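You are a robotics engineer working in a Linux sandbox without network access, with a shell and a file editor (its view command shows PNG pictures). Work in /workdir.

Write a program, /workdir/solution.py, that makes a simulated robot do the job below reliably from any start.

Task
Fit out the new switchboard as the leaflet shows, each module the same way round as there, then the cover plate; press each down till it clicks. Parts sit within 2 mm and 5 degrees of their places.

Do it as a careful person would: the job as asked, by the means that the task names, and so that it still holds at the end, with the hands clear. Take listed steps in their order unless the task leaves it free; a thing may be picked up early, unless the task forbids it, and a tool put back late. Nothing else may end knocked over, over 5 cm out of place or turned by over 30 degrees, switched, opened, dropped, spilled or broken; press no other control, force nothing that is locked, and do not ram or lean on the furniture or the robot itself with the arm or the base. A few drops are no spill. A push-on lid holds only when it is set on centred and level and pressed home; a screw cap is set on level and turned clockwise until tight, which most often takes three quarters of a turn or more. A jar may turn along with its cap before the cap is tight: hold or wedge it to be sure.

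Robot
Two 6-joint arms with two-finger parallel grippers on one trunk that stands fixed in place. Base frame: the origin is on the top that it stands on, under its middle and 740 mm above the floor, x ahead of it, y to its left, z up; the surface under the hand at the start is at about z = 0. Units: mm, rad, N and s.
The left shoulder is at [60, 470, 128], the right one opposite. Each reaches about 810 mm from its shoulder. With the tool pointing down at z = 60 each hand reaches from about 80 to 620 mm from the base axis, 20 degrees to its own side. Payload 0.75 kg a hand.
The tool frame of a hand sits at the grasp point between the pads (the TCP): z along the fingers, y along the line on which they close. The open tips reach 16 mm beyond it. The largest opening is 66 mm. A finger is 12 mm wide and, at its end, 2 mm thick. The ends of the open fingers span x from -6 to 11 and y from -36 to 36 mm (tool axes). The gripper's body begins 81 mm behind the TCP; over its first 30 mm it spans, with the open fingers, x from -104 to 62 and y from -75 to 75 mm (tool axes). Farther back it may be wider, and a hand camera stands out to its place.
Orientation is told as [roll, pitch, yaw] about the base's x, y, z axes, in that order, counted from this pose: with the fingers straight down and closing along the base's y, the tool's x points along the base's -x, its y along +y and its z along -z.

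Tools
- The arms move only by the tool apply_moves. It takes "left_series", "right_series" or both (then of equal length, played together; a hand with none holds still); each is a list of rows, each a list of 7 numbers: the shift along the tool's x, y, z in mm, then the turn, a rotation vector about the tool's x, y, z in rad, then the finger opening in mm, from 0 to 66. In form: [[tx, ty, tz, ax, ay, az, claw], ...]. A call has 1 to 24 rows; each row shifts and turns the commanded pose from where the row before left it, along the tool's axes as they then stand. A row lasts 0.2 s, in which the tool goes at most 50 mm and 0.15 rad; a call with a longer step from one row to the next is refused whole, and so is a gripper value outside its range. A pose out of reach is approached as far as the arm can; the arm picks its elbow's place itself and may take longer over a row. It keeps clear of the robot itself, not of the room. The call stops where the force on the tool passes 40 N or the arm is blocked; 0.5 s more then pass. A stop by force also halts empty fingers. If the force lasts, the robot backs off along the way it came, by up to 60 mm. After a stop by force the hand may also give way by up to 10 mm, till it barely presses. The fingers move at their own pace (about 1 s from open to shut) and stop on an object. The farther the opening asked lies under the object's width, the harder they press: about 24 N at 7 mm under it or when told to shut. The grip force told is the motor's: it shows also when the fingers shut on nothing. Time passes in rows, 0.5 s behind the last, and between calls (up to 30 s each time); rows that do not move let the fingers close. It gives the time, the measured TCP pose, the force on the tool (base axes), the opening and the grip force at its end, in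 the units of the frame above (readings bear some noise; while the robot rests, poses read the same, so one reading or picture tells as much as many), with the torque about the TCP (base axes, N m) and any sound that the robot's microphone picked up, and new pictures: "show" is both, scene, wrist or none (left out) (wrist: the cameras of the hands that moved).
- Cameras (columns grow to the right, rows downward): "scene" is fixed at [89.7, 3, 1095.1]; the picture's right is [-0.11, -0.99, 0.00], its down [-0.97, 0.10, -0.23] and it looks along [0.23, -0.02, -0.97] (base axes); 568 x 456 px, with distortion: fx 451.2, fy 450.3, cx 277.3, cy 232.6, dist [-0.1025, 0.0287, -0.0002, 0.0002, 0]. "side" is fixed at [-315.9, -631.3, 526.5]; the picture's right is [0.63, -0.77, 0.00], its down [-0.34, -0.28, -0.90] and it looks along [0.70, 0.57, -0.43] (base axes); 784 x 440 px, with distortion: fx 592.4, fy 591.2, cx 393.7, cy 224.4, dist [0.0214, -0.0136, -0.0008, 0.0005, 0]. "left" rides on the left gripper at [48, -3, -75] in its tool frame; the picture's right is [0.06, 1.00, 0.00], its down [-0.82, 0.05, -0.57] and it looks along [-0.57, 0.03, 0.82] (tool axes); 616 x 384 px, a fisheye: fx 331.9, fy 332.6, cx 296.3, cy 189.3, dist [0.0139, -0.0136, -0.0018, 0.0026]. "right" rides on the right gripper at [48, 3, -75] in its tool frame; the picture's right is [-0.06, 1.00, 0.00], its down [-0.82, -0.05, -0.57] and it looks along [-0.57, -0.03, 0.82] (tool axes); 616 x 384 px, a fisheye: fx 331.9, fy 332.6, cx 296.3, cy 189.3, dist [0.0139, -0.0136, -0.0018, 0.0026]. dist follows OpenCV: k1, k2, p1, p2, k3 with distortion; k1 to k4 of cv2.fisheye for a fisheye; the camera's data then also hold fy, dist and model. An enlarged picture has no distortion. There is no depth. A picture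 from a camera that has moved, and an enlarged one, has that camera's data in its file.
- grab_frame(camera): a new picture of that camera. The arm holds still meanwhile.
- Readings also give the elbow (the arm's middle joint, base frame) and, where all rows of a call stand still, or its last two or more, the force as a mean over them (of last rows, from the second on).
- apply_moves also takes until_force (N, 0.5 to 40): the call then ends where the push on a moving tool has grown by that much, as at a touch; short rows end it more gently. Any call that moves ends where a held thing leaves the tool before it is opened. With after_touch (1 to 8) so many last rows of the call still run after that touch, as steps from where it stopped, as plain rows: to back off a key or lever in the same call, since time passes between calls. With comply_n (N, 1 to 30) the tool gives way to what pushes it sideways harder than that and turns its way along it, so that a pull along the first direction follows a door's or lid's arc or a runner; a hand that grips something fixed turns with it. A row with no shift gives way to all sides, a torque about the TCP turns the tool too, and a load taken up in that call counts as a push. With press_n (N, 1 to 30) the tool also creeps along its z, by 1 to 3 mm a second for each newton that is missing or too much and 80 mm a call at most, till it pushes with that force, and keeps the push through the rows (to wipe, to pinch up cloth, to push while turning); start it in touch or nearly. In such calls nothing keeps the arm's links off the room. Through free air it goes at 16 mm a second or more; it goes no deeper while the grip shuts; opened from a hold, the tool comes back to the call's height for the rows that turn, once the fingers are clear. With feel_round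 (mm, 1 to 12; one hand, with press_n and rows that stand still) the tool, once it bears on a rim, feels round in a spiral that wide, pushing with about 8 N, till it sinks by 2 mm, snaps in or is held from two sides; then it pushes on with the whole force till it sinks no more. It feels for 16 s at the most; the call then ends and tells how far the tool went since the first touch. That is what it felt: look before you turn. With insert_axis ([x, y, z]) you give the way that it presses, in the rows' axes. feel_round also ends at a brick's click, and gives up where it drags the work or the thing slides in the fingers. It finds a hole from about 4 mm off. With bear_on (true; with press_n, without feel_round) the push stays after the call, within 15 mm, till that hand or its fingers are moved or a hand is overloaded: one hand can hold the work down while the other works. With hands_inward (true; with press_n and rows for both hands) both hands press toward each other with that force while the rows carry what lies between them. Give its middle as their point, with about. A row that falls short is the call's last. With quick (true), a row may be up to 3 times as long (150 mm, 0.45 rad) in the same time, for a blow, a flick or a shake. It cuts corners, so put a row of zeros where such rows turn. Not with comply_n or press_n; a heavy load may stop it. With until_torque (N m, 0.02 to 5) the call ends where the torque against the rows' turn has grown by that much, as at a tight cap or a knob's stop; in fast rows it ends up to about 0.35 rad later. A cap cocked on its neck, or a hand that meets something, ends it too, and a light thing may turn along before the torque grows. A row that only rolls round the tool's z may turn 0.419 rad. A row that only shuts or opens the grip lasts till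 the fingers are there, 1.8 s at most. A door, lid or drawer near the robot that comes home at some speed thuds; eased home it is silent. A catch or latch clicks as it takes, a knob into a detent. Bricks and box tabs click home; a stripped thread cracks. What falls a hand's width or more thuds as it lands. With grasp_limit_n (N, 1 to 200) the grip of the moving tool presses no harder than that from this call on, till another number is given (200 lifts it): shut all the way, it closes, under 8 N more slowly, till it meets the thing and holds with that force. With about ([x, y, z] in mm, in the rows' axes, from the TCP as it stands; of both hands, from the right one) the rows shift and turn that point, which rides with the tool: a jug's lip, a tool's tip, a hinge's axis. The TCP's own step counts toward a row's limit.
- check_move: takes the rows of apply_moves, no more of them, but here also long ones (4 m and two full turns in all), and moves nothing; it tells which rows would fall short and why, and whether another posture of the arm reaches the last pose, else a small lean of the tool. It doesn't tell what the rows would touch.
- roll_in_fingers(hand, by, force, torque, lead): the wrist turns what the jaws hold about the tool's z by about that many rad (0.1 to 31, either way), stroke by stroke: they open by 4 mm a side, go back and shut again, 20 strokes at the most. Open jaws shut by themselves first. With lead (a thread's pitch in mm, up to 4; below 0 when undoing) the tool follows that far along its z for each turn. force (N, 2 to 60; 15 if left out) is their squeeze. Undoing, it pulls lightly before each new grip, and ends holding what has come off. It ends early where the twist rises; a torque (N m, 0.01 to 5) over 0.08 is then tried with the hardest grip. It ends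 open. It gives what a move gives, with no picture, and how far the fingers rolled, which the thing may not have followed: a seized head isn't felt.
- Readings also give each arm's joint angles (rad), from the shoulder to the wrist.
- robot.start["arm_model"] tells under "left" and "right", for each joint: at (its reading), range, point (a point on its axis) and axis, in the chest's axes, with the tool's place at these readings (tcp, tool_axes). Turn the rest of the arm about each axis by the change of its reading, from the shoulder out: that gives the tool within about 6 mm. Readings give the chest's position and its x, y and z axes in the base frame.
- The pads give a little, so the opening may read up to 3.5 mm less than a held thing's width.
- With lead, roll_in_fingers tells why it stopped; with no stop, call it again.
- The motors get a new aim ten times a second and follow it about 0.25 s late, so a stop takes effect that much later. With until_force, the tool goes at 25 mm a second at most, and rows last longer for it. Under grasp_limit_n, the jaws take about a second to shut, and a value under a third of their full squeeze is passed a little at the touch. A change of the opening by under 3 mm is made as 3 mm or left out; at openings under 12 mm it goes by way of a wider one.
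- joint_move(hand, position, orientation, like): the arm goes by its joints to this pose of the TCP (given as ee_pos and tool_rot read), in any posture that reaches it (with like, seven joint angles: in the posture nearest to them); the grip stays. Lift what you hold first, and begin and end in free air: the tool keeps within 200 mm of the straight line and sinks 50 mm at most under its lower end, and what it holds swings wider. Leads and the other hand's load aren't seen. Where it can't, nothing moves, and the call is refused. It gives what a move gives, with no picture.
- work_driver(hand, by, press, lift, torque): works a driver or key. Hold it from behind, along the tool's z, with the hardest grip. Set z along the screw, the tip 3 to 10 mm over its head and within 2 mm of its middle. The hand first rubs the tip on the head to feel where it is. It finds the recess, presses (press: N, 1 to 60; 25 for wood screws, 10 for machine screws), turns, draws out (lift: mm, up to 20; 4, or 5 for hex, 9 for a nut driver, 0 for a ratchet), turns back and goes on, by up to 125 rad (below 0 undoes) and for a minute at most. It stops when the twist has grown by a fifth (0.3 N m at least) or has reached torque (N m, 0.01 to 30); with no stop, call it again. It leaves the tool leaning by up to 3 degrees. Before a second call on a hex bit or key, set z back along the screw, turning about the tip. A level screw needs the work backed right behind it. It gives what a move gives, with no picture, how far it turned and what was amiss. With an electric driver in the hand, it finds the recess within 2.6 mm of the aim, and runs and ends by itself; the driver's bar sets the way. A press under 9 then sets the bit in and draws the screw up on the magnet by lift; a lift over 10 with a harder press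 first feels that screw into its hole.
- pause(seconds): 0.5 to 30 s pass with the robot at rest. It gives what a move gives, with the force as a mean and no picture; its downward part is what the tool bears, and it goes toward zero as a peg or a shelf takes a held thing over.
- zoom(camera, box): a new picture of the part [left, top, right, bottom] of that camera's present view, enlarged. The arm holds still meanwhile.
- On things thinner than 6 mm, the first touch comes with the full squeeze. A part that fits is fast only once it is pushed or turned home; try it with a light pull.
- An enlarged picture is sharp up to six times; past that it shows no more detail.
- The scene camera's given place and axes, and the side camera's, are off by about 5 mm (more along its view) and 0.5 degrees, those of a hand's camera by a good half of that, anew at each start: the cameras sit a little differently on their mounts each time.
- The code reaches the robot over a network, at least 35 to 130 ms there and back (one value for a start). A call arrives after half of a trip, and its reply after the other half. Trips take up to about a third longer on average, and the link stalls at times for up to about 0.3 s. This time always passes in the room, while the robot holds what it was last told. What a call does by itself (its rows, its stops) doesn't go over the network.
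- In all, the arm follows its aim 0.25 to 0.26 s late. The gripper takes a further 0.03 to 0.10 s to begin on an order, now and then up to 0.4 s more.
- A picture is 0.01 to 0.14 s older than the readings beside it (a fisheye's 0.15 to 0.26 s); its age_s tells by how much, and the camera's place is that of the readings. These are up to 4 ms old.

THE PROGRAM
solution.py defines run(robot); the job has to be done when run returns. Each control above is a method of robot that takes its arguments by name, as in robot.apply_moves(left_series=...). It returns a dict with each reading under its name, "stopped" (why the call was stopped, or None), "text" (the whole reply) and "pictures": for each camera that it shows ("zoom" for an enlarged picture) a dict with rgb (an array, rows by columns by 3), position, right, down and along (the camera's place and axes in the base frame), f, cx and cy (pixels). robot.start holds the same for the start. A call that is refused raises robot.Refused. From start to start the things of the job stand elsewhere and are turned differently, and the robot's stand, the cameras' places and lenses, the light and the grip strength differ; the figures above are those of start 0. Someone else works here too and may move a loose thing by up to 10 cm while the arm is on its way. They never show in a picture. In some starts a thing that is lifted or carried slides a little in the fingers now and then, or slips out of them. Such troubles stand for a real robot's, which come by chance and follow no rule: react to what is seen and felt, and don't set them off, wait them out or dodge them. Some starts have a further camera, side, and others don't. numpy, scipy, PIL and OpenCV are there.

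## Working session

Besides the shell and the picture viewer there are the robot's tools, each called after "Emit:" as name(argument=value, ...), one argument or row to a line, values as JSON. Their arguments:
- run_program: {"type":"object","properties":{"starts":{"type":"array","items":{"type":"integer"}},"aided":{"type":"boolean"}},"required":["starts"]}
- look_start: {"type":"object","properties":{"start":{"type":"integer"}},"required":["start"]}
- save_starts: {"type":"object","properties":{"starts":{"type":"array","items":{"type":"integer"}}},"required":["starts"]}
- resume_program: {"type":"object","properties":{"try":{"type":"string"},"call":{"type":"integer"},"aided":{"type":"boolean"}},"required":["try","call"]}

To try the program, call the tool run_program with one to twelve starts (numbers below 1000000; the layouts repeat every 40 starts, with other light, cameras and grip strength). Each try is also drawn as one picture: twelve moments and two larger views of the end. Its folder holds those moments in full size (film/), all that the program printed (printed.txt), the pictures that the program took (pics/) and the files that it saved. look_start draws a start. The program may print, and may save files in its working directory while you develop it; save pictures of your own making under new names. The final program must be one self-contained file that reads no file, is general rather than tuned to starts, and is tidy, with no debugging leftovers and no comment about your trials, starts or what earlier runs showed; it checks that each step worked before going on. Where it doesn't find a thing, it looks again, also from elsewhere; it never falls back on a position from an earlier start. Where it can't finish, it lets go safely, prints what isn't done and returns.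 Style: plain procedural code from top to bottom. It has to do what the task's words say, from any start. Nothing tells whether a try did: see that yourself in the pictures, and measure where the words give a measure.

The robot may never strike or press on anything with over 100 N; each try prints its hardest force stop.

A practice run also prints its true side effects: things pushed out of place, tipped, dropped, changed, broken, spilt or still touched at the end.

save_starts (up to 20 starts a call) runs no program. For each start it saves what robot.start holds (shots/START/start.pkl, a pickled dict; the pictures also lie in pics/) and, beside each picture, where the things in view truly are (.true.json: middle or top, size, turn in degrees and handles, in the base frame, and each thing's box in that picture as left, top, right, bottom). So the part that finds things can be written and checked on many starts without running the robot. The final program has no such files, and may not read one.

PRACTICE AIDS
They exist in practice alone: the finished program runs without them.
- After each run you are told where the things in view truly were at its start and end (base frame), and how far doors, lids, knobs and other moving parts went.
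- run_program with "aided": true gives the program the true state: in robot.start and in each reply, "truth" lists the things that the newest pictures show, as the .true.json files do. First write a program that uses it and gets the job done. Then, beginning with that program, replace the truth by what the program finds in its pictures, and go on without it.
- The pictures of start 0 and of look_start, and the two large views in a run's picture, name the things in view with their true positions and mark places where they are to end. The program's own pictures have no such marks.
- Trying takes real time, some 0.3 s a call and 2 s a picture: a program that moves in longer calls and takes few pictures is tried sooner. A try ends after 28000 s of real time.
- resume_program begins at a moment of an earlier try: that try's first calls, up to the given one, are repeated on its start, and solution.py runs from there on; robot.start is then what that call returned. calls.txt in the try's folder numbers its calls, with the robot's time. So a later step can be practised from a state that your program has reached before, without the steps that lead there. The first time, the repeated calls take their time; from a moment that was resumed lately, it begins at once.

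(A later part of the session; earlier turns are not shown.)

```bash
cd /workdir; ls runs/028_start78/pics | head -30; cat dev/run.py; cat dev/viz.py; cat src/c_vision.py
```

```text
000_left.json
000_left.png
000_right.json
000_right.png
000_scene.json
000_scene.png
000_side.json
000_side.png
008_right.json
008_right.png
011_right.json
011_right.png
015_right.json
015_right.png
019_right.json
019_right.png
022_right.json
022_right.png
026_right.json
026_right.png
030_right.json
030_right.png
034_right.json
034_right.png
038_right.json
038_right.png
042_right.json
042_right.png
exec(open('/workdir/dev/viz.py').read())
from PIL import Image
class Run:
        s.path=path if '/' in path else glob.glob(f'/workdir/runs/{path}*')[0]
        s.V,s.F=pickle.load(open(s.path+'/fits.pkl','rb'))
        s.files=dict(zip(s.V,sorted((f for f in glob.glob(s.path+'/pics/*.png') if '/000_' not in f),key=lambda f:int(f.split('/')[-1].split('_')[0]))))
    def view(s,n):
        d=s.V[n]; rgb=np.array(Image.open(s.files[n]).convert('RGB'))
        v=make_view(dict(d['cam'],rgb=rgb),d['pose']); mask_fingers(v,d['mount'],d['gap']); v['tool']=d['tool']; v['n']=n
        return v
    def part(s,name):
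        return MODULES[name] if name in MODULES else COVER if name=='cover' else BOXES[int(name[3:])]
    def items(s,n):
        out={}
        for m,name,g,r in s.F:
            if m==n and (name not in out or r['count']>out[name]['count']): out[name]=r
        return [(s.part(k),r['pose']) for k,r in out.items()]
    def show(s,ns,cols=2,scale=1,over=True,crop=None):
        ims=[]
        for n in ns:
            im=draw(s.view(n),s.items(n) if over else [],scale=scale,mask=False)
            if crop: im=im[crop[1]*scale:crop[3]*scale,crop[0]*scale:crop[2]*scale].copy()
            cv2.putText(im,str(n),(5,18),0,0.6,(0,255,255),2); ims.append(im)
        while len(ims)%cols: ims.append(0*ims[0])
        cv2.imwrite('/workdir/v/a.png',np.vstack([np.hstack(ims[i:i+cols]) for i in range(0,len(ims),cols)]))
import sys,pickle,json,glob,time
sys.path.insert(0,'/workdir/dev')
from mont import mont
exec(''.join(open(f).read() for f in sorted(glob.glob('/workdir/src/*.py'))))
np.set_printoptions(precision=2,suppress=True,linewidth=200)
def draw(view,items,gamma=0.75,scale=1,mask=True):
    im=(255*(view['rgb'][:,:,::-1]/255.)**gamma).astype(np.uint8)
    if mask: im[cv2.morphologyEx(view['free'],cv2.MORPH_GRADIENT,np.ones((2,2),np.uint8))>0]=(255,0,255)
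    im=cv2.resize(im,None,fx=scale,fy=scale,interpolation=cv2.INTER_CUBIC)
    for k,(part,pose) in enumerate(items):
        e,t,a,tr,bl=find_edges(view,part,pose,2,[x for j,x in enumerate(items) if j!=k])
        px=project(view,apply(inverse(view['pose'])@pose,e[:,:3]))
        for u,v,w in zip(px+a*bl[:,None]*.3,t,tr):
            cv2.circle(im,tuple(np.round((u+.5)*scale-.5).astype(int)),1 if scale>1 else 0,(0,255,0) if w>.3 and norm(u-v)<1 else (0,0,255),-1)
    return im
def truth(s):
    T={}
    for c in('scene','side','left','right'):
        for x in json.load(open(f'/workdir/shots/{s%40}/pics/000_{c}.true.json'))['things']: T[(x['name'],tuple(x['centre']))]=x
    return list(T.values())
def tpose(s,name,z):
    t=[x for x in truth(s) if x['name']==name][0];return flat(*t['centre'][:2],z,np.radians(t['yaw']))
def show6(T): return np.r_[T[:3,3],np.degrees(Rotation.from_matrix(T[:3,:3]).as_euler('xyz'))]
# ---------------------------------------------------------------- seeing
# A view is a picture with "pose" (its camera in the base frame, as well as that is
# known), "pixels" (its colours as floats) and "free" (1 where no finger is in the way).

GLOW = 0.25


def make_view(picture, pose=None):
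    view = dict(picture)
    view["pose"] = stated_camera(picture) if pose is None else pose
    view["pixels"] = picture["rgb"].astype(np.float32)
    view["free"] = np.ones(picture["rgb"].shape[:2], np.uint8)
    return view


def mask_fingers(view, mount, gap):
    steps = np.linspace(0, 1, 8)[None, :, None]
    ring = FINGER_OUTLINE[:, None] * (1 - steps) + np.roll(FINGER_OUTLINE, -1, 0)[:, None] * steps
    for side in (-1, 1):
        pixels = project(view, apply(inverse(mount), finger_points(ring.reshape(-1, 3), side, gap)))
        polygon = [np.clip(pixels, -5000, 5000).round().astype(np.int32)]
        cv2.fillPoly(view["free"], polygon, 0)
        cv2.polylines(view["free"], polygon, True, 0, int(view["f"] / 45))


def sample(image, pixels):
    pixels = pixels.astype(np.float32).reshape(len(pixels), -1, 2)
    return cv2.remap(image, pixels[..., 0], pixels[..., 1], cv2.INTER_LINEAR)


def hidden(points, eye, blocks, margin):
    """Which points lie behind one of the blocks, each grown by the margin."""
    if not len(blocks) or not len(points):
        return np.zeros(len(points), bool)
    ray = (eye - points + 1e-9)[:, None]
    a = (blocks[None, :, 0] - margin - points[:, None]) / ray
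    b = (blocks[None, :, 1] + margin - points[:, None]) / ray
    enter, leave = np.minimum(a, b).max(2), np.maximum(a, b).min(2)
    return ((leave > np.maximum(enter, 0)) & (enter < 1)).any(1)


def in_sight(view, part, pose, points, others=()):
    """Which of a part's points the view shows. Others: (shape, pose) that may be in front."""
    world = apply(pose, points)
    local = apply(inverse(view["pose"]), world)
    pixels = project(view, local)
    height, width = view["free"].shape
    seen = (local[:, 2] > 10) & (pixels > 3).all(1) & (pixels < (width - 4, height - 4)).all(1)
    seen[seen] = view["free"][pixels[seen, 1].astype(int), pixels[seen, 0].astype(int)] > 0
    eye = view["pose"][:3, 3]
    seen &= ~hidden(points, apply(inverse(pose), eye), part["blocks"], -0.12)
    for other, place in others:
        back = inverse(place)
        seen &= ~hidden(apply(back, world), apply(back, eye), other["blocks"], 1.2)
    return seen


def find_edges(view, part, pose, reach, others=()):
    """Looks up to `reach` pixels across each edge in sight for the picture's own edge. Also
    tells to which side, and how strongly, the light bleeds over it."""
    edges = part["edges"][in_sight(view, part, pose, part["edges"][:, :3], others)]
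    if not len(edges):
        return edges, np.zeros((0, 2)), np.zeros((0, 2)), np.zeros(0), np.zeros(0)
    to_camera = inverse(view["pose"]) @ pose
    pixels = project(view, apply(to_camera, edges[:, :3]))
    along = project(view, apply(to_camera, edges[:, :3] + 0.1 * edges[:, 3:6])) - pixels
    along /= np.linalg.norm(along, axis=1, keepdims=True) + 1e-9
    across = along[:, ::-1] * (1, -1)
    inner = project(view, apply(to_camera, edges[:, :3] + 0.01 * edges[:, 6:9])) - pixels
    across *= np.where((inner * across).sum(1) < 0, -1, 1)[:, None]
    offsets = np.arange(-reach - 1.5, reach + 1.51, 0.5)
    grid = pixels[:, None] + across[:, None] * offsets[None, :, None]
    profile = sum(sample(view["pixels"], grid + k * along[:, None]) for k in (-1.8, -0.6, 0.6, 1.8)) / 4
    slope = profile[:, 4:] - profile[:, :-4]
    offsets = offsets[2:-2]
    toned = edges[:, 9:12].any(1)[:, None]
    strength = np.where(toned, (slope * edges[:, None, 9:12]).sum(2), np.linalg.norm(slope, axis=2))
    strength *= sample(view["free"], grid[:, 2:-2]) > 0
    middle = strength[:, 1:-1]
    peak = (middle >= strength[:, :-2]) & (middle > strength[:, 2:]) & (middle > 0)
    merit = peak * np.sqrt(np.abs(middle)) * np.exp(-0.5 * (offsets[1:-1] / reach) ** 2)
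    index, rows = merit.argmax(1) + 1, np.arange(len(edges))
    before, best, after = (strength[rows, index + k] for k in (-1, 0, 1))
    offset = offsets[index] + 0.25 * (before - after) / np.minimum(before - 2 * best + after, -1e-6)
    floor = 2.5 + 0.025 * profile.mean((1, 2))
    trust = np.clip((best / floor - 1) / 1.5, 0, 1) * (merit.max(1) > 0)
    outer, inner = (profile[rows, np.clip(index + k, 0, profile.shape[1] - 1)] for k in (-3, 7))
    bright, step = np.maximum(outer, inner), (outer - inner).mean(1)
    bleed = step / (bright.mean(1) + 5) + 2 * np.clip(step / 40, -1, 1) * np.clip((bright - 240) / 12, 0, 1).mean(1)
    return edges, pixels + across * np.where(trust > 0, offset, 0)[:, None], across, trust, bleed


def fit(view, part, guess, spread, reaches=(8, 4, 2.5, 2), others=(), start=None, axes=None):
    """Fits a part's edges to the view. Spread: how far (mm and rad, along the part's or the
    given axes) it may be from the guess. Gives the pose, how many edge points were matched,
    and which share that is of those in sight, of all, and of the toned ones in sight."""
    pose, glow = guess if start is None else start, GLOW
    basis = np.eye(3) if axes is None else guess[:3, :3].T @ axes
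    basis = block_diag(basis, basis, 1)
    prior = basis @ np.diag(1 / np.square([*spread, 0.1])) @ basis.T
    for reach in reaches:
        edges, targets, across, trust, bleed = find_edges(view, part, pose, reach, others)
        points, scale = edges[:, :3], 0.25 * reach
        for _ in range(4):
            to_camera = inverse(view["pose"]) @ pose
            pixels = project(view, apply(to_camera, points))
            error = ((targets - pixels) * across).sum(1) - glow * bleed
            pull = np.stack([((project(view, apply(to_camera, points + 0.01 * axis)) - pixels)
                              * across).sum(1) / 0.01 for axis in np.eye(3)], 1)
            jacobian = np.c_[pull, np.cross(points, pull), bleed]
            weight = trust * edges[:, 12] / (1 + (error / scale) ** 2) ** 2 / (2 * scale) ** 2
            slope = jacobian.T @ (weight * error) - prior @ np.r_[as_six(inverse(guess) @ pose), glow - GLOW]
            change = np.linalg.solve(prior + jacobian.T @ (jacobian * weight[:, None]), slope)
            pose, glow = pose @ nudge(change[:6]), glow + change[6]
    matched, toned = trust * (np.abs(error) < 1.0), edges[:, 9:12].any(1)
    wanted = max(toned.sum(), 0.5 * part["edges"][:, 9:12].any(1).sum())
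    return {"pose": pose, "count": matched.sum(), "share": matched.sum() / max(len(edges), 1),
            "seen": matched.sum() / len(part["edges"]), "marks": matched[toned].sum() / wanted if wanted else 1.0}


def colour_likeness(pixels, colour):
    """From 0 to 1: how much each pixel looks like the named colour, in light or shade."""
    red, green, blue = (pixels[..., k] + 4.0 for k in range(3))
    warm, lime, light = np.log(red / blue), np.log(green * green / (red * blue)) / 2, green

    def within(value, low, high, soft):
        return np.clip(np.minimum(value - low, high - value) / soft + 1, 0, 1)

    warm_range, lime_range, light_range = COLOURS[colour]
    return (within(warm, *warm_range, 0.12) * within(lime, *lime_range, 0.08)
            * within(np.log(light), *np.log(light_range), 0.3))


# Ranges of log(red / blue), of green's excess over both, and of green itself.
COLOURS = {"white": ((-0.22, 0.18), (-0.05, 0.07), (115, 270)),
           "grey": ((-0.3, 0.08), (-0.05, 0.06), (70, 215)),
           "black": ((-0.4, 0.25), (-0.08, 0.1), (4, 100)),
           "slate": ((-0.38, 0.05), (-0.05, 0.09), (28, 125)),
           "cream": ((-0.04, 0.32), (0.02, 0.16), (115, 270)),
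           "red": ((0.9, 4), (-2, -0.3), (4, 100)),
           "orange": ((1.0, 4), (0.05, 2), (55, 200)),
           "yellow": ((0.6, 4), (0.25, 2), (65, 270)),
           "blue": ((-2.5, -0.6), (0.0, 0.7), (75, 200))}


def colour_match(view, part, pose, others=()):
    """How well the poorer spots in sight show their colour, for the worst of the part's colours."""
    values = {}
    seen = in_sight(view, part, pose, part["spots"] + (0, 0, 0.8), others)
    pixels = sample(view["pixels"], project(view, apply(inverse(view["pose"]) @ pose, part["spots"])))[:, 0]
    for colour, pixel, visible in zip(part["colours"], pixels, seen):
        if visible:
            values.setdefault(colour, []).append(colour_likeness(pixel, colour))
    return min((float(np.mean(sorted(each)[:1 + len(each) // 3])) for each in values.values()), default=0.0)


def top_view(view, pose, half, cell):
    """The view laid onto the plane z = 0 of the pose, and where that is covered."""
    x, y = np.meshgrid(np.arange(-half[0], half[0] + 0.1, cell), np.arange(-half[1], half[1] + 0.1, cell))
    local = apply(inverse(view["pose"]) @ pose, np.stack([x, y, 0 * x], -1))
    pixels = project(view, local)
    blur = 0.4 * cell * view["f"] / norm(view["pose"][:3, 3] - pose[:3, 3])
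    image = cv2.GaussianBlur(view["pixels"], (0, 0), blur) if blur > 0.5 else view["pixels"]
    covered = (sample(view["free"].astype(np.float32), pixels) > 0.99) & (local[..., 2] > 10)
    return sample(image, pixels), cv2.erode(covered.astype(np.uint8), np.ones((3, 3), np.uint8))


def search(view, part, guess, level, span, yaws, cell, count=3):
    """Slides and turns the part's top, which is `level` above its origin, over the view:
    up to `span` (mm) along the guess's x and y and by each of the yaws. Gives the best poses."""
    edges = part["edges"][np.abs(part["edges"][:, 2] - level) < 2]
    size = int(np.ceil(np.linalg.norm(edges[:, :2], axis=1).max() / cell)) + 2
    cells = np.ceil(np.array(span) / cell) + size
    image, covered = top_view(view, guess @ frame((0, 0, level)), cells * cell, cell)
    gx, gy = (cv2.Sobel(np.sqrt(image), cv2.CV_32F, *order) for order in ((1, 0), (0, 1)))
    xx, yy, xy = (gx * gx).sum(2), (gy * gy).sum(2), (gx * gy).sum(2)
    maps = [value / (xx + yy + 12) * covered for value in (xx - yy, 2 * xy)]
    colours = sorted(set(part["colours"]))
    maps += [(colour_likeness(image, colour) - 0.3) * covered for colour in colours]
    shape_2d = [cv2.getOptimalDFTSize(n) for n in image.shape[:2]]
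    spectra = [np.fft.rfft2(cv2.GaussianBlur(m.astype(np.float32), (0, 0), 0.8), shape_2d) for m in maps]
    rows, columns = image.shape[0] - 2 * size, image.shape[1] - 2 * size
    best, best_yaw = np.full((rows, columns), -9.0), np.zeros((rows, columns))
    for yaw in yaws:
        axes = turn((0, 0, yaw))[:2, :2]
        angle = 2 * (np.arctan2(edges[:, 4], edges[:, 3]) + np.pi / 2 + yaw)
        marks = [(edges[:, :2], np.cos(angle) / len(edges)), (edges[:, :2], np.sin(angle) / len(edges))]
        for colour in colours:
            points = part["spots"][[name == colour for name in part["colours"]], :2]
            marks.append((points, 0.5 / len(points) / len(colours)))
        total = 0
        for spectrum, (points, values) in zip(spectra, marks):
            template = np.zeros((2 * size + 1, 2 * size + 1), np.float32)
            index = np.round(points @ axes.T / cell).astype(int) + size
            np.add.at(template, (index[:, 1], index[:, 0]), values)
            total = total + spectrum * np.conj(np.fft.rfft2(template, shape_2d))
        score = np.fft.irfft2(total, shape_2d)[:rows, :columns]
        best_yaw[score > best] = yaw
        best = np.maximum(best, score)
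    poses = []
    for _ in range(count):
        row, column = np.unravel_index(best.argmax(), best.shape)
        x, y = (np.array([column, row]) + size - cells) * cell
        poses.append(guess @ flat(x, y, 0, best_yaw[row, column]))
        cv2.circle(best, (int(column), int(row)), 4, -9.0, -1)
    return poses


ALL_ROUND = np.radians(np.arange(0, 360, 6))
LOOSE = [10, 10, 12, 0.08, 0.08, 0.15]


def find(view, part, guess, level, span, yaws, count=3, others=(), spread=LOOSE):
    """The likeliest poses of a part near the guess, each fitted and rated, the best first."""
    size = np.abs(part["edges"][:, :2]).max()
    results = []
    for pose in search(view, part, guess, level, span, yaws, 1.4 if size < 50 else 2.5, count):
        pixel = norm(pose[:3, 3] - view["pose"][:3, 3]) / view["f"]
        reach = np.clip(0.07 * size / pixel, 4, 14)
        result = fit(view, part, pose, spread, (reach, reach / 2, 2.5, 2), others)
        result["colour"] = colour_match(view, part, result["pose"], others)
        results.append(result)
    return sorted(results, key=lambda result: -result["share"] - result["colour"])
```

```bash
cd /workdir && cat src/a_geom.py src/b_shapes.py; cat src/g_job.py
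```

```text
import itertools
from types import SimpleNamespace

import cv2
import numpy as np
from scipy.linalg import block_diag
from scipy.optimize import least_squares
from scipy.spatial.transform import Rotation

# ---------------------------------------------------------------- geometry

UP = np.array([0.0, 0.0, 1.0])
DOWN_AXES = np.diag([-1.0, 1.0, -1.0])


def turn(vector):
    return cv2.Rodrigues(np.asarray(vector, float))[0]


def turn_vector(matrix):
    return Rotation.from_matrix(matrix).as_rotvec()


def frame(position=(0, 0, 0), axes=None):
    pose = np.eye(4)
    pose[:3, 3] = position
    if axes is not None:
        pose[:3, :3] = axes
    return pose


def flat(x, y, z, yaw=0.0):
    return frame((x, y, z), turn((0, 0, yaw)))


def nudge(six):
    return frame(six[:3], turn(six[3:]))


def inverse(pose):
    return frame(-pose[:3, :3].T @ pose[:3, 3], pose[:3, :3].T)


def apply(pose, points):
    return np.asarray(points, float) @ pose[:3, :3].T + pose[:3, 3]


def as_six(pose):
    return np.r_[pose[:3, 3], turn_vector(pose[:3, :3])]


def yaw_of(pose):
    return np.arctan2(pose[1, 0] - pose[0, 1], pose[0, 0] + pose[1, 1])


def tilt_of(pose):
    return np.arccos(np.clip(pose[2, 2], -1, 1))


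def wrap(angle):
    return (angle + np.pi) % (2 * np.pi) - np.pi


def shifted(pose, shift):
    return frame(pose[:3, 3] + shift, pose[:3, :3])


def norm(vector):
    return float(np.linalg.norm(vector))


def stated_camera(picture):
    u, _, v = np.linalg.svd(np.c_[picture["right"], picture["down"], picture["along"]])
    return frame(picture["position"], u @ v)


def project(picture, points):
    """Pixels of points that are given in the camera's frame."""
    x, y, z = points[..., 0], points[..., 1], points[..., 2]
    k = picture.get("dist")
    if picture.get("model") == "fisheye":
        radius = np.hypot(x, y) + 1e-9
        angle = np.minimum(np.arctan2(radius, z), 1.5)
        a2 = angle * angle
        scale = angle * (1 + a2 * (k[0] + a2 * (k[1] + a2 * (k[2] + a2 * k[3])))) / radius
        a, b = x * scale, y * scale
    else:
        a, b = x / np.maximum(z, 1e-3), y / np.maximum(z, 1e-3)
        if k is not None:
            r2 = np.minimum(a * a + b * b, 1.2)
            scale = 1 + r2 * (k[0] + r2 * (k[1] + r2 * k[4]))
            a, b = (a * scale + 2 * k[2] * a * b + k[3] * (r2 + 2 * a * a),
                    b * scale + 2 * k[3] * a * b + k[2] * (r2 + 2 * b * b))
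    return np.stack([picture["cx"] + picture["f"] * a,
                     picture["cy"] + picture.get("fy", picture["f"]) * b], -1)


# ---------------------------------------------------------------- the parts
# A shape holds points on its edges, solid blocks that hide what is behind them, and
# coloured spots. An edge with a tone is higher in that mix of red, green and blue on
# its inner side; an edge without one takes any contrast.

BOX_TOP = 47.0
TRAY_FLOOR = 4.0
BODY = 18.0
CAP = 10.0
PITCH = 23.5
ROW = 33.0
COVER_THICK = 8.0
WIDE = ("fan", "socket")
SYMMETRIC = ("pilot", "charger", "blank")

# The leaflet's steps: kind and middle of its slot, with the box's triangle toward +y.
LEAFLET = [("white", -2.5 * PITCH, ROW), ("white", -1.5 * PITCH, ROW),
           ("white", -0.5 * PITCH, ROW), ("white", 0.5 * PITCH, ROW), ("fan", 2 * PITCH, ROW),
           ("pilot", -2.5 * PITCH, -ROW), ("red", -1.5 * PITCH, -ROW), ("socket", 0.0, -ROW),
           ("charger", 1.5 * PITCH, -ROW), ("blank", 2.5 * PITCH, -ROW)]

ANY = (0.0, 0.0, 0.0)
DARKER = (-0.58, -0.58, -0.58)
LIGHTER = (0.58, 0.58, 0.58)
SLATE = (-0.5, 0.0, 1.3)


def line(a, b, inward=UP, tone=ANY, weight=1.0, step=2.0):
    a, b = np.array(a, float), np.array(b, float)
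    length = norm(b - a)
    trim = min(1.5, 0.25 * length)
    places = np.linspace(trim, length - trim, max(2, int(length / step)))
    along = (b - a) / length
    return [np.r_[a + along * s, along, inward, tone, weight] for s in places]


def outline(x0, x1, y0, y1, z, tone=ANY, weight=1.0, hole=False, step=2.0):
    corners = np.array([(x0, y0, z), (x1, y0, z), (x1, y1, z), (x0, y1, z)], float)
    inward = np.array([(0, 1, 0), (-1, 0, 0), (0, -1, 0), (1, 0, 0)]) * (-1 if hole else 1)
    return sum((line(corners[i], corners[(i + 1) % 4], inward[i], tone, weight, step)
                for i in range(4)), [])


def circle(x, y, z, radius, tone=ANY, weight=1.0):
    edges = []
    for angle in np.linspace(0, 2 * np.pi, max(8, int(3 * radius)), endpoint=False):
        out = np.array([np.cos(angle), np.sin(angle), 0])
        edges.append(np.r_[(x, y, z) + radius * out, np.cross(UP, out), -out, tone, weight])
    return edges


def uprights(half_x, half_y, z0, z1):
    return sum((line((x * half_x, y * half_y, z0), (x * half_x, y * half_y, z1), (-x, -y, 0))
                for x in (-1, 1) for y in (-1, 1)), [])


def block(half_x, half_y, z0, z1, x=0.0, y=0.0):
    return [(x - half_x, y - half_y, z0), (x + half_x, y + half_y, z1)]


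def spots(colour, xs, ys, z):
    return [(colour, x, y, z) for x in xs for y in ys]


def shape(edges, blocks=(), coloured=()):
    return {"edges": np.array(edges), "blocks": np.array(blocks, float).reshape(-1, 2, 3),
            "colours": [spot[0] for spot in coloured],
            "spots": np.array([spot[1:] for spot in coloured], float).reshape(-1, 3)}


def half_width(kind):
    return 23.25 if kind in WIDE else 11.5


def module_shape(kind):
    """Origin: middle of the cap's underside. The mark of a switch is toward -y."""
    w = half_width(kind)
    edges = (outline(-w, w, -22, 22, 8.9) + outline(-w, w, -22, 22, 0) + uprights(w, 22, 0, 8.9)
             + outline(1.7 - w, w - 1.7, -19, 19, -16.3) + uprights(w - 1.7, 19, -16.3, 0))
    blocks = [block(w, 22, 0, 8.9), block(w - 1.2, 20.8, 0, CAP), block(w - 1.7, 19, -16.3, 0)]
    rim = spots("white", (-4, 4), (-19.8, 19.8), CAP)
    if kind == "white":
        edges += outline(-6.6, 6.6, -15, -9.4, 11.3, DARKER, step=1.2)
        blocks.append(block(8.5, 9, CAP, 12.6, y=9))
        coloured = spots("black", (-4, 0, 4), (-12.2,), 11.3) + spots("white", (-4, 4), (-3, 4, 12), 12)
    elif kind == "red":
        edges += outline(-6.6, 6.6, -15, -9.4, 11.3, (0, 0.7, 0.7), step=1.2)
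        blocks.append(block(8.5, 9, CAP, 12.6, y=9))
        coloured = spots("white", (-4, 0, 4), (-12.2,), 11.3) + spots("red", (-4, 4), (-3, 4, 12), 12)
    elif kind == "pilot":
        edges += outline(-7.1, 7.1, -14.15, 14.15, 10.2, (0, 0, -1), 0.3)
        blocks.append(block(7, 14, CAP, 12))
        coloured = rim + spots("orange", (-3, 3), (-9, 0, 9), 12.4)
    elif kind == "charger":
        edges += outline(-6.6, 6.6, 6, 12, 10.3, (0, 0.5, 0.9), step=1.2)
        edges += outline(-6.6, 6.6, -12, -6, 10.3, (0, 0.5, 0.9), step=1.2)
        coloured = spots("blue", (-3, 3), (-9, 9), 10.3) + spots("black", (-4, 4), (-17, 0, 17), CAP)
    elif kind == "socket":
        holes = [(0, 11, 3.8), (-8.5, -0.7, 2.4), (8.5, -0.7, 2.4), (-9.5, -11.2, 3), (9.5, -11.2, 3)]
        edges += sum((circle(x, y, 10.15, radius, DARKER) for x, y, radius in holes), [])
        coloured = ([("black", x, y, CAP) for x, y, _ in holes] + spots("white", (-17, 17), (-17, 0, 17), CAP)
                    + spots("white", (-9.5, 9.5), (11,), CAP) + spots("white", (0,), (-11, 0), CAP))
    elif kind == "fan":
        edges += outline(-6.6, 6.6, -19.75, -15.25, 10.15, DARKER, step=1.2)
        blocks += [block(13.7, 7, CAP, 21), block(7, 13.7, CAP, 21), block(11, 11, CAP, 21)]
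        coloured = (spots("black", (-4, 0, 4), (-17.5,), CAP) + spots("white", (-18, 18), (-17, 17), CAP)
                    + spots("white", (0,), (18,), CAP) + spots("white", (-6, 6), (-6, 6), 21))
    else:
        coloured = spots("grey", (-4, 0, 4), (-12.2, 0, 12.2), CAP)
    return shape(edges, blocks, coloured)


MODULES = {kind: module_shape(kind) for kind, _, _ in LEAFLET}


def box_shape(filled=0):
    """Origin: middle of the top. The first `filled` slots hold their modules."""
    edges = outline(-112.5, 112.5, -73.5, 73.5, 0, (-0.7, 0, 0.7), step=3)
    corners = np.array([(-9, 55.5, 0.2), (9, 55.5, 0.2), (0, 70.2, 0.2)])
    for i in range(3):
        a, b = corners[i], corners[(i + 1) % 3]
        edges += line(a, b, np.cross(UP, b - a) / norm(b - a), (0.7, 0.7, 0))
    blocks = [block(112.5, 73.5, -BOX_TOP, 0)]
    coloured = (spots("yellow", (-3, 0, 3), (58, 60), 0) + spots("slate", (-95, -50, 50, 95), (-63, 0, 63), 0)
                + spots("slate", (0,), (-63, 0), 0) + spots("slate", (-90, 90), (-33, 33), 0))
    for step, (kind, x, y) in enumerate(LEAFLET):
        if step >= filled:
            w = half_width(kind) - 1.3
            edges += outline(x - w, x + w, y - 19.5, y + 19.5, 0, SLATE, hole=True)
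            continue
        part = MODULES[kind]
        top = part["edges"][part["edges"][:, 2] > 8]
        edges += list((top + np.r_[x, y, np.zeros(11)]) * np.r_[np.ones(12), 0.4])
        blocks += list(part["blocks"] + (x, y, 0))
    return shape(edges, blocks, coloured)


BOXES = [box_shape(filled) for filled in range(len(LEAFLET) + 1)]
WINDOW_X, WINDOW_NEAR, WINDOW_FAR = 70.85, 10.4, 55.6


def cover_shape():
    """Origin: middle of the underside. It is the same either way round."""
    edges = outline(-112.35, 112.35, -73.5, 73.5, COVER_THICK, LIGHTER, step=3)
    edges = [edge for edge in edges if abs(edge[0]) < 107 or abs(edge[1]) < 68]
    blocks = [block(112.5, WINDOW_NEAR, 0, COVER_THICK - 0.5)]
    for side in (-1, 1):
        y0, y1 = sorted((side * WINDOW_NEAR, side * WINDOW_FAR))
        edges += outline(-WINDOW_X, WINDOW_X, y0, y1, COVER_THICK, LIGHTER, hole=True, step=2.5)
        blocks.append(block(112.5, (73.5 - WINDOW_FAR) / 2, 0, COVER_THICK - 0.5, y=side * (73.5 + WINDOW_FAR) / 2))
        blocks.append(block((112.5 - WINDOW_X) / 2, 73.5, 0, COVER_THICK - 0.5, x=side * (112.5 + WINDOW_X) / 2))
    coloured = (spots("cream", (-92, -45, 0, 45, 92), (-65, 0, 65), COVER_THICK)
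                + spots("cream", (-92, 92), (-33, 33), COVER_THICK))
    return shape(edges, blocks, coloured)


COVER = cover_shape()

# A finger's outline in the tool's frame, with y counted from its pad.
TIP = np.array([2.9, 0.0, 16.6])
FINGER_EDGES = np.array([[(7.3, 0.0, 17.0), (-1.45, -0.2, 16.4)], [(-1.45, -0.2, 16.4), (-22.0, 5.5, -41.0)],
                         [(7.9, 3.1, 16.8), (15.8, 17.7, -20.5)]])
FINGER_OUTLINE = np.array([(-42, 11, -96), (-1.45, -0.2, 16.4), (7.3, 0, 17), (7.9, 3.1, 16.8), (14, 14.4, -12),
                           (25, 7, -35), (27, 45, -35), (35, 90, -60), (10, 60, -100)], float)


def finger_points(points, side, gap):
    return (points + (0, gap / 2, 0)) * (1, side, 1)


def fingers_shape(gap):
    edges = []
    for side in (-1, 1):
        for ends, step in zip(FINGER_EDGES, (0.8, 2.5, 2.0)):
            a, b = finger_points(ends, side, gap)
            edges += line(a, b, finger_points(np.array([0, 8.0, -10]), side, gap) - a, DARKER, step=step)
    return shape(edges)


# ---------------------------------------------------------------- the job

LEDGES = [flat(x, y, BODY) for x in (-95, 95) for y in (-45, 0, 45)]
WINDOW_CORNERS = np.array([(x, y, 0) for x in (-WINDOW_X, WINDOW_X) for y in (-WINDOW_FAR, WINDOW_FAR)])


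def slot_of(step):
    return flat(*LEAFLET[step][1:], 0)


def body_corners(kind):
    w = half_width(kind) - 1.7
    return np.array([(x, y, -BODY) for x in (-w, w) for y in (-19, 19)])


def in_slot(arm, pose, filled):
    x, y, z = (inverse(arm.box) @ pose)[:3, 3]
    return any(np.hypot(x - sx, y - sy) < 12 and z < 12 for _, sx, sy in LEAFLET[:filled])


def box_for(taker, arm):
    """Where the taker has the box, going by where the arm last saw it."""
    box = taker.origin @ inverse(arm.origin) @ arm.box
    return flat(*box[:2, 3], BOX_TOP, yaw_of(box))


def hand_to(taker, arm):
    """Gives the taker its turn at the box."""
    if taker is not arm:
        park(arm)
        taker.box = box_for(taker, arm)
    return taker


def module_yaws(kind, heading):
    """A module that looks the same either way round is taken to face as the others do."""
    return heading + np.radians(np.arange(-90, 90, 10) if kind in SYMMETRIC else np.arange(0, 360, 10))


def maybe_drawn(arm, result):
    """Whether a find may be one of the drawings on the leaflet, which stands beyond the tray."""
    taken = arm.job.taken.values()
    beyond = max(pose[0, 3] for pose in taken) + 50 if len(taken) >= 4 else 470
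    return result["pose"][0, 3] > beyond and abs(result["pose"][1, 3]) < 300 and result["share"] < 0.88


def likely_modules(arm, step, near):
    """Yields places where the step's module may stand, from the overviews at hand and new ones."""
    kind = LEAFLET[step][0]
    heading = np.angle(sum(np.exp(1j * yaw_of(pose)) for pose in arm.job.taken.values()))
    for views in itertools.chain([arm.overviews], overviews(arm, near, 2)):
        if views is not arm.overviews:
            arm.overviews, arm.emptied = views, []
        found = [result for view in views
                 for result in scan(view, MODULES[kind], BODY + 3, CAP, module_yaws(kind, heading), 7,
                                    [(BOXES[step], arm.box)], [5, 5, 4, 0.04, 0.04, 0.15])
                 if convincing(result, 0.65, 1.15 - result["share"] - 0.3 * result["marks"])
                 and not maybe_drawn(arm, result)]
        tried = list(arm.emptied)
        for result in sorted(found, key=lambda result: -result["share"] - result["colour"] - result["marks"]):
            place = result["pose"][:2, 3]
            if all(norm(place - other) > 20 for other in tried) and len(tried) < len(arm.emptied) + 3:
                tried.append(place)
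                yield flat(*place, result["pose"][2, 3], yaw_of(result["pose"]))


def plan(arm, source, slot, failed=()):
    """The grip for a module. If no grip does for both its place and its slot, also the ledge
    of the box on which it is to be set down, and the arm that takes it from there."""
    cost, grip = best_grip(arm, source, arm.box @ slot)
    options = [SimpleNamespace(cost=cost, grip=grip, ledge=None, taker=arm, way="direct")]
    for ledge, taker in itertools.product(LEDGES, (arm, arm.other)):
        box = box_for(taker, arm)
        onward = best_grip(taker, box @ ledge, box @ slot)[0]
        for way, grips, extra in (("lengthwise", GRIPS, 5), ("crosswise", CROSS_GRIPS, 8)):
            cost, grip = best_grip(arm, source, arm.box @ ledge, grips)
            options.append(SimpleNamespace(cost=cost + onward + extra, grip=grip, ledge=ledge, taker=taker,
                                           way=f"{way} to {taker.name}"))
    return min(options, key=lambda option: option.cost + 3 * failed.count(option.way) ** 2)


def confirm_module(arm, step, guess):
    """Looks at a module from close above, from other sides if glare or shade leave a doubt.
    Gives its pose if it is of the step's kind."""
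    kind, grip = LEAFLET[step][0], plan(arm, guess, slot_of(step)).grip
    arm.claw = 60
    rise(arm, CARRY)
    above = lifted(guess, max(55, CARRY - 25 - guess[2, 3]))
    for back, swing, share in ((10, 0, 0.75), (30, 1.2, 0.7), (30, -1.2, 0.65)):
        move(arm, above @ flat(0, 0, 0, swing) @ grip @ frame((back, 0, 0)))
        found = find(look(arm), MODULES[kind], guess @ flat(0, 0, 0, -yaw_of(guess)), CAP, (70, 70),
                     module_yaws(kind, yaw_of(guess)), 5, [(BOXES[step], arm.box)], STEADY)
        found = [result for result in found if convincing(result, 0.6, -1) and not in_slot(arm, result["pose"], step)]
        poses = [result["pose"] for result in found if convincing(result, share, 0.4) and result["marks"] > 0.6
                 or convincing(result, 0.9, 0.1) and result["marks"] > 0.9]
        if poses or not found:
            break
    return min(poses, key=lambda pose: norm(pose[:3, 3] - guess[:3, 3]), default=None)


def locate_module(arm, step, hints):
    """Gives the arm that has found the step's module, and the module's pose or None."""
    for _ in range(2):
        near = hints[0][:2, 3] if hints else (330, arm.side * 290)
        for guess in itertools.chain(hints, likely_modules(arm, step, near)):
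            pose = confirm_module(arm, step, guess)
            if pose is not None:
                return arm, pose
        arm, hints = hand_to(arm.other, arm), []
    return arm, None


def bring(arm, filled, target, corners, stages):
    """Lines the held part up over its target, looking for the box anew if it has gone."""
    for _ in range(3):
        if line_up(arm, filled, target, corners, stages):
            return True
        if not lift(arm) or not seek_box(arm, filled, arm.box[:2, 3]):
            break
    return False


def insert_module(arm, step):
    """Lowers the held module into its slot, as far as the fingers allow, and lets go."""
    slot, corners = slot_of(step), body_corners(LEAFLET[step][0])
    if not bring(arm, step, slot, corners, [(50, 12), (29, 2.5)]):
        return False
    for _ in range(4):
        if feed_in(arm, slot, corners, BODY, 3.5):
            lowest = max(-tip_level(arm), 3)
            for _ in range(2):
                if offset_from(arm, slot)[2, 3] > lowest + 2.5:
                    hold_over(arm, slot, lowest - 2, 5.0)
            ease(arm)
            release(arm, 10)
            return True
        ease(arm)
        if not holding(arm) or not line_up(arm, step, slot, corners, [(29, 2.5)]):
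            break
    return False


def set_on_ledge(arm, step, ledge):
    if not bring(arm, step, ledge, body_corners(LEAFLET[step][0]), [(34, 12), (15, 2.5), (5, 2)]):
        return False
    hold_over(arm, ledge, -3, 4.0)
    ease(arm)
    release(arm, 16)
    return True


def seat_height(arm, step):
    """How far the step's module stands above its seat, or None if it is not seen in its slot."""
    view = look_down(arm)
    if not sight_box(arm, view, step + 1):
        return None
    slot = arm.box @ slot_of(step)
    result = max((fit(view, MODULES[LEAFLET[step][0]], lifted(slot, z), [1, 1, 4, 0.05, 0.05, 0.03],
                      (5, 3, 2, 2), [(BOXES[step], arm.box)]) for z in (0, 3, 6, 10)),
                 key=lambda result: result["share"])
    return (inverse(slot) @ result["pose"])[2, 3] if result["share"] > 0.5 else None


def press_module(arm, step, grip, x=0.0, height=2.0):
    top = MODULES[LEAFLET[step][0]]["blocks"][:, 1, 2].max()
    press_on(arm, arm.box @ slot_of(step) @ frame((x, 0, height)), top, grip)


def seat_module(arm, step, grip):
    """Presses the module in the step's slot, on one spot after another, till it clicks. Gives
    how far it is left above its seat, or None if it is not seen there."""
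    height = 2.0
    for x in (0, 0, 3.5, -3.5):
        if not arm.clicked and height is not None:
            press_module(arm, step, grip, x, height)
        height = 0.0 if arm.clicked else seat_height(arm, step)
    return height


def press_loose(arm, count):
    """If fewer than `count` parts are home, as one has popped out, presses the modules again."""
    for step in range(len(LEAFLET)):
        if arm.job.seated >= count:
            break
        slots = [(each, box_for(each, arm) @ slot_of(step)) for each in (arm, arm.other)]
        options = [(*best_grip(each, slot, slot), each, slot) for each, slot in slots]
        _, grip, taker, slot = min(options, key=lambda option: option[0] + 10 * (option[2] is not arm))
        arm = hand_to(taker, arm)
        rise(arm, CARRY)
        move(arm, lifted(slot, 55) @ grip)
        sight_box(arm, look_down(arm), len(LEAFLET))
        arm.clicked = False
        press_module(arm, step, grip)
    return arm


def fit_module(arm, step):
    """Fetches the step's module and fits it. Gives the arm at work, and whether it is done."""
    kind, slot, hints, failed = LEAFLET[step][0], slot_of(step), [], []
    for _ in range(10):
        arm, pose = locate_module(arm, step, hints)
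        if pose is None:
            break
        arm.job.taken.setdefault(step, pose)
        choice = plan(arm, pose, slot, failed)
        width = 2 * half_width(kind) if choice.way.startswith("crosswise") else 44
        ground = BOX_TOP if pose[2, 3] > BOX_TOP - 5 else 0
        tips = max(-10 if kind in WIDE else -7, ground + 1 - pose[2, 3])
        hints, arm.clicked = [flat(*pose[:3, 3], yaw_of(pose))], False
        if grasp(arm, MODULES[kind], pose, choice.grip, tips, width, [(BOXES[step], arm.box)]) and lift(arm):
            arm.emptied.append(pose[:2, 3])
            if choice.ledge is None and insert_module(arm, step):
                height = seat_module(arm, step, choice.grip)
                if height is not None and height < 0.7:
                    return arm, True
                hints = [arm.box @ lifted(slot, height or 12)]
            elif choice.ledge is not None and set_on_ledge(arm, step, choice.ledge):
                arm = hand_to(choice.taker, arm)
                hints, failed = [arm.box @ choice.ledge], []
                continue
        if holding(arm):
            put_back(arm)
        failed.append(choice.way)
    return arm, False


def confirm_cover(arm, guess):
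    """Looks at the cover from close above. Gives its pose and the grip for it, or None."""
    poses = [guess @ flat(0, 0, 0, angle) for angle in (0, np.pi)]
    _, grip, pose = min(((*best_grip(arm, pose, arm.box), pose) for pose in poses), key=lambda option: option[0])
    arm.claw = OPEN
    rise(arm, CARRY)
    move(arm, lifted(pose, max(75, 115 - pose[2, 3])) @ grip)
    view = look(arm)
    best = find(view, COVER, pose, COVER_THICK, (60, 60), 2 * NEAR_YAWS, 3, (), TILTED)[0]
    best = refine_tilt(view, COVER, COVER_THICK, best)
    return (best["pose"], grip) if sure(best, 0.7, 0.2) else None


def likely_covers(arm):
    for views in overviews(arm, (300, arm.side * 340), 1):
        for height in (15, 50):
            best = scan(views[0], COVER, height, COVER_THICK, ALL_ROUND[:30], 5, (), TILTED)[0]
            best = refine_tilt(views[0], COVER, COVER_THICK, best)
            if sure(best, 0.55, 0.2) and not maybe_drawn(arm, best):
                yield best["pose"]
                break


def locate_cover(arm, hints):
    """Gives the arm that has found the cover, and its pose and grip or None."""
    for _ in range(2):
        for guess in itertools.chain(hints, likely_covers(arm)):
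            found = confirm_cover(arm, guess)
            if found is not None:
                return arm, found
        arm, hints = hand_to(arm.other, arm), []
    return arm, None


def lift_cover(arm):
    """Lifts the cover, first drawing it away from the arm's own base if it would catch there."""
    rim = (apply(arm.pose @ arm.load.pose, COVER["edges"][:, :3]) - arm.points[1])[:, :2]
    away = min(rim, key=norm)
    if norm(away) < 125:
        move(arm, shifted(arm.pose, np.r_[away * (132 / norm(away) - 1), 14]), 8.0)
    return lift(arm, CARRY + 15)


def carry_cover(arm):
    """Lifts the cover and, unless it has swung in the fingers, turns it in the open."""
    if not lift_cover(arm) or not sight_load(arm, look(arm)):
        return False
    if norm(as_six(inverse(arm.load.gripped) @ arm.load.pose)[3:]) > 0.3:
        return False
    goal = arm.box @ inverse(arm.load.pose)
    if norm((goal - arm.pose)[:2, 3]) > 60 or norm(as_six(inverse(goal) @ arm.pose)[3:]) > 0.5:
        for axes in (arm.pose, goal):
            move(arm, frame((270, arm.side * 210, CARRY + 15), axes[:3, :3]))
    return holding(arm) and bring(arm, len(LEAFLET), np.eye(4), WINDOW_CORNERS, [(80, 25), (40, 4)])


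def lay_cover(arm):
    """Lowers the held cover over the modules' caps, as far as the fingers allow, and lets go."""
    if not bring(arm, len(LEAFLET), np.eye(4), WINDOW_CORNERS, [(19, 1)]):
        return False
    if tip_level(arm) > 1:
        feed_in(arm, np.eye(4), WINDOW_CORNERS, CAP, min(tip_level(arm) - 0.7, 3))
        ease(arm)
    if not holding(arm):
        return False
    release(arm, 4)
    return True


def cover_height(arm):
    """How far the cover's highest corner is above its seat, or None if it is not on the box."""
    view = look_down(arm)
    box = fit(view, BOXES[-1], arm.box, STEADY, others=[(COVER, lifted(arm.box, 2))])
    result = max((fit(view, COVER, lifted(arm.box, z), STEADY) for z in (0, 4, 8, 12)),
                 key=lambda result: result["share"])
    if box["share"] > 0.6:
        arm.box = box["pose"]
    return apply(inverse(arm.box) @ result["pose"], WINDOW_CORNERS)[:, 2].max() if result["share"] > 0.6 else None


def seat_cover(arm):
    """If the cover lies round the caps, presses it, on one spot after another, till it clicks."""
    grip = best_grip(arm, arm.box, arm.box)[1]
    for x in (0, 0, -45, 45):
        height = None if arm.clicked else cover_height(arm)
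        if height is None or height > 8.5:
            break
        press_on(arm, arm.box @ frame((x, 0, min(height, 4))), COVER_THICK, grip)
    return arm.clicked


def fit_cover(arm):
    """Fetches the cover and fits it. Gives the arm at work, and whether it is done."""
    hints = []
    for _ in range(8):
        arm, found = locate_cover(arm, hints)
        if found is None:
            break
        pose, grip = found
        on_caps = norm((pose - arm.box)[:2, 3]) < 15
        tips = 4 if on_caps else np.clip(TRAY_FLOOR + 2 - pose[2, 3], -6, 1.5)
        hints, arm.clicked = [pose], False
        if on_caps and seat_cover(arm):
            return arm, True
        if grasp(arm, COVER, pose, grip, tips, 2 * WINDOW_NEAR) and (on_caps or carry_cover(arm)):
            hints = [lifted(arm.box, CAP), pose]
            if lay_cover(arm) and seat_cover(arm):
                return arm, True
        if holding(arm):
            put_back(arm)
            hints = [pose]
    return arm, False


def do_job(left, right):
    """Gives what is not done, or None."""
    draw_back(right)
    draw_back(left)
    park(left)
    for arm in (right, left):
        if not get_ready(arm):
            return "no module is fitted, as the box was not found"
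        if arm is right:
            park(arm)
    for step, (kind, _, _) in enumerate(LEAFLET):
        arm, done = fit_module(hand_to(left, arm), step)
        if not done:
            return f"module {step + 1} ({kind}), the modules after it and the cover plate are not fitted"
    arm, done = fit_cover(hand_to(right, press_loose(arm, len(LEAFLET))))
    if not done:
        return "the cover plate is not fitted"
    press_loose(arm, len(LEAFLET) + 1)
    return None if arm.job.seated > len(LEAFLET) else "a part was not heard to click home"


def run(robot):
    job = SimpleNamespace(seated=0, taken={})
    left, right = make_arm(robot, "left", job), make_arm(robot, "right", job)
    left.other, right.other = right, left
    try:
        missing = do_job(left, right)
    except robot.Refused as refusal:
        missing = f"the robot refused a move ({refusal})"
    for arm in (left, right):
        if holding(arm):
            put_back(arm)
        park(arm)
    if missing:
        print("Not done:", missing)
```

```bash
cd /workdir && cat > dev/t_cam78.py <<'E'
exec(open('/workdir/dev/viz.py').read())
from PIL import Image
def loadpic(p):
    d=json.load(open(p[:-4]+'.json')); d['rgb']=np.array(Image.open(p).convert('RGB')); return d
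print(json.load(open('runs/028_start78/pics/000_right.json')))
ims=[cv2.imread(f'runs/028_start78/pics/{n}.png') for n in ('000_right','000_left','008_right','019_right')]
cv2.imwrite('v/a.png',np.vstack([np.hstack(ims[:2]),np.hstack(ims[2:])]))
E
python3 dev/t_cam78.py; sed -n 1,140p src/d_motion.py
```

```text
{'position': [348.4, -465.8, 279.8], 'right': [0.0558, 0.9985, -0.0031], 'down': [0.8243, -0.0443, 0.5643], 'along': [0.5633, -0.034, -0.8256], 'f': 331.9, 'cx': 296.3, 'cy': 189.3, 'fy': 332.6, 'dist': [0.0139, -0.0136, -0.0018, 0.0026], 'model': 'fisheye', 'age_s': 0.24}
# ---------------------------------------------------------------- moving
# An arm keeps its last readings ("joints", "gap", "force"), how far its joints truly are
# from their readings ("error"), the tool's "pose" that follows from both, the angles it
# was last told ("aim"), and by how much those lead the joints through "sag" and friction.

JOINTS = [0, 1, 3, 4, 5, 6]
FRICTION = np.array([2.0, 8.0, 3.0, 0.5, 1.0, 2.0]) * 1e-3
WRIST = np.array([0.0, 0.0, -200.0])
MOST_STRETCH = 605.0
MOST_WAIST = 1.332
MOST_ROLL = 3.03
OPEN = 66.0


def make_arm(robot, name, job):
    start, model = robot.start, robot.start["arm_model"][name]
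    chest = frame(start["chest position"], np.array(start["chest axes"]).T)
    axes = np.array(model["axis"])[JOINTS] @ chest[:3, :3].T
    tool = frame(model["tcp"], Rotation.from_matrix(np.array(model["tool_axes"]).T).as_matrix())
    arm = SimpleNamespace(robot=robot, job=job, name=name, side=1 if name == "left" else -1, claw=OPEN,
                          axes=axes / np.linalg.norm(axes, axis=1, keepdims=True),
                          points=apply(chest, np.array(model["point"])[JOINTS]),
                          at=np.array(model["at"])[JOINTS], home=chest @ tool,
                          error=np.zeros(6), sag=np.zeros(6), lead=np.zeros(6),
                          clicked=False, box=None, origin=None, load=None, other=None, overviews=[], emptied=[])
    note(arm, start)
    arm.aim = arm.joints
    arm.mount = inverse(arm.pose) @ stated_camera(start["pictures"][name])
    return arm


def note(arm, reply):
    axes = Rotation.from_euler("xyz", reply[arm.name + "_tool_rot"]).as_matrix() @ DOWN_AXES
    arm.joints = solve(arm, frame(reply[arm.name + "_ee_pos"], axes),
                       np.array(reply[arm.name + "_joint angles"])[JOINTS])
    arm.pose = forward(arm, arm.joints + arm.error)[0]
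    arm.gap, arm.squeeze = reply[arm.name + "_finger_gap"], reply[arm.name + "_gripper_force"]
    arm.force = reply[arm.name + "_wrist_force"][2]
    listen(arm, reply)


def listen(arm, reply):
    """Counts the parts that click home, less those that pop out again."""
    heard = " ".join(row for row in reply.get("text", "").splitlines() if row.startswith("heard"))
    clicks = heard.count("snap") + heard.count("click")
    arm.clicked |= clicks > 0
    arm.job.seated += clicks - heard.count("pop")


def forward(arm, joints):
    """The tool's pose at these joint angles, and how it changes with each of them."""
    pose, axes, points = np.eye(4), [], []
    for axis, point, angle in zip(arm.axes, arm.points, joints - arm.at):
        axes.append(pose[:3, :3] @ axis)
        points.append(apply(pose, point))
        rotation = turn(axis * angle)
        pose = pose @ frame(point - rotation @ point, rotation)
    pose = pose @ arm.home
    return pose, np.r_[np.cross(axes, pose[:3, 3] - points).T, np.transpose(axes)]


def solve(arm, goal, joints):
    """The joint angles near the given ones that bring the tool to the goal."""
    joints = joints.copy()
    for _ in range(40):
        pose, jacobian = forward(arm, joints)
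        miss = np.r_[goal[:3, 3] - pose[:3, 3], turn_vector(goal[:3, :3] @ pose[:3, :3].T)]
        if norm(miss[:3]) < 0.01 and norm(miss[3:]) < 1e-4:
            break
        step = np.linalg.lstsq(jacobian, miss, rcond=None)[0]
        joints += step * min(1, 0.4 / np.abs(step).max())
        joints[2] = max(joints[2], 0.1)
    joints[5] = wrap(joints[5])
    return joints


def wrist_of(arm, pose):
    """The wrist's distance from the shoulder, its bearing toward the middle and its height."""
    x, y, z = apply(pose, WRIST) - arm.points[1]
    return norm((x, y, z)), np.arctan2(-arm.side * y, x), z


def within_reach(arm, goal):
    stretch, bearing, z = wrist_of(arm, goal)
    radius = np.sqrt(min(stretch, MOST_STRETCH) ** 2 - z * z)
    bearing = min(bearing, MOST_WAIST)
    wrist = arm.points[1] + (radius * np.cos(bearing), -arm.side * radius * np.sin(bearing), z)
    return shifted(goal, wrist - apply(goal, WRIST))


def waypoints(arm, joints, stride):
    """Poses that take the wrist straight from the aim to these angles, rolling the way it can."""
    a, b = (forward(arm, angles)[0] @ frame(WRIST) for angles in (arm.aim, joints))
    roll = (joints - arm.aim)[[0, 5]] @ np.sign(arm.axes[[0, 5], 2])
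    swing = turn_vector(b[:3, :3] @ a[:3, :3].T @ turn(-roll * UP))
    way = norm(b[:3, 3] - a[:3, 3]) + norm(WRIST) * (norm(swing) + 0.5 * abs(roll))
    count = int(np.ceil(max(way / stride, (abs(roll) + norm(swing)) / 0.14, 1)))
    return [frame(a[:3, 3] + t * (b[:3, 3] - a[:3, 3]), turn(t * swing) @ turn(t * roll * UP) @ a[:3, :3])
            @ frame(-WRIST) for t in np.arange(count + 1) / count]


def play(arm, rows):
    """Sends the rows. False if the robot cut them short."""
    for first in range(0, len(rows), 24):
        series = [[*map(float, row), float(arm.claw)] for row in rows[first:first + 24]]
        reply = arm.robot.apply_moves(**{arm.name + "_series": series})
        note(arm, reply)
        if reply["stopped"] or "out of reach" in reply["text"]:
            arm.aim, arm.sag, arm.lead = arm.joints, np.zeros(6), np.zeros(6)
            return False
    return True


def drive(arm, aim, stride=45.0):
    aim = np.r_[min(aim[0], MOST_WAIST), aim[1:5], np.clip(aim[5], -MOST_ROLL, MOST_ROLL)]
    poses = waypoints(arm, aim, stride)
    arm.aim = aim
    return play(arm, [as_six(inverse(a) @ b) for a, b in zip(poses, poses[1:])])


def move(arm, goal, stride=45.0):
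    """Moves the tool through free air, allowing for the joints' sag and friction."""
    joints = solve(arm, within_reach(arm, goal), arm.joints + arm.error) - arm.error
    arm.sag = arm.aim - arm.joints - arm.lead * FRICTION
    arm.lead = np.clip(arm.lead + (joints - arm.joints) / 1.5e-3, -1, 1)
    return drive(arm, joints + arm.sag + arm.lead * FRICTION, stride)


def push(arm, depth):
    """Sets the aim lower, which makes the soft arm press harder on what it touches."""
    return drive(arm, solve(arm, shifted(forward(arm, arm.aim)[0], -depth * UP), arm.aim), 6.0)


def ease(arm):
    """Takes the load off a tool that has met something, and leaves it where it is."""
    arm.lead = np.zeros(6)
    return drive(arm, arm.joints + arm.sag, 15.0)


def rise(arm, height):
```

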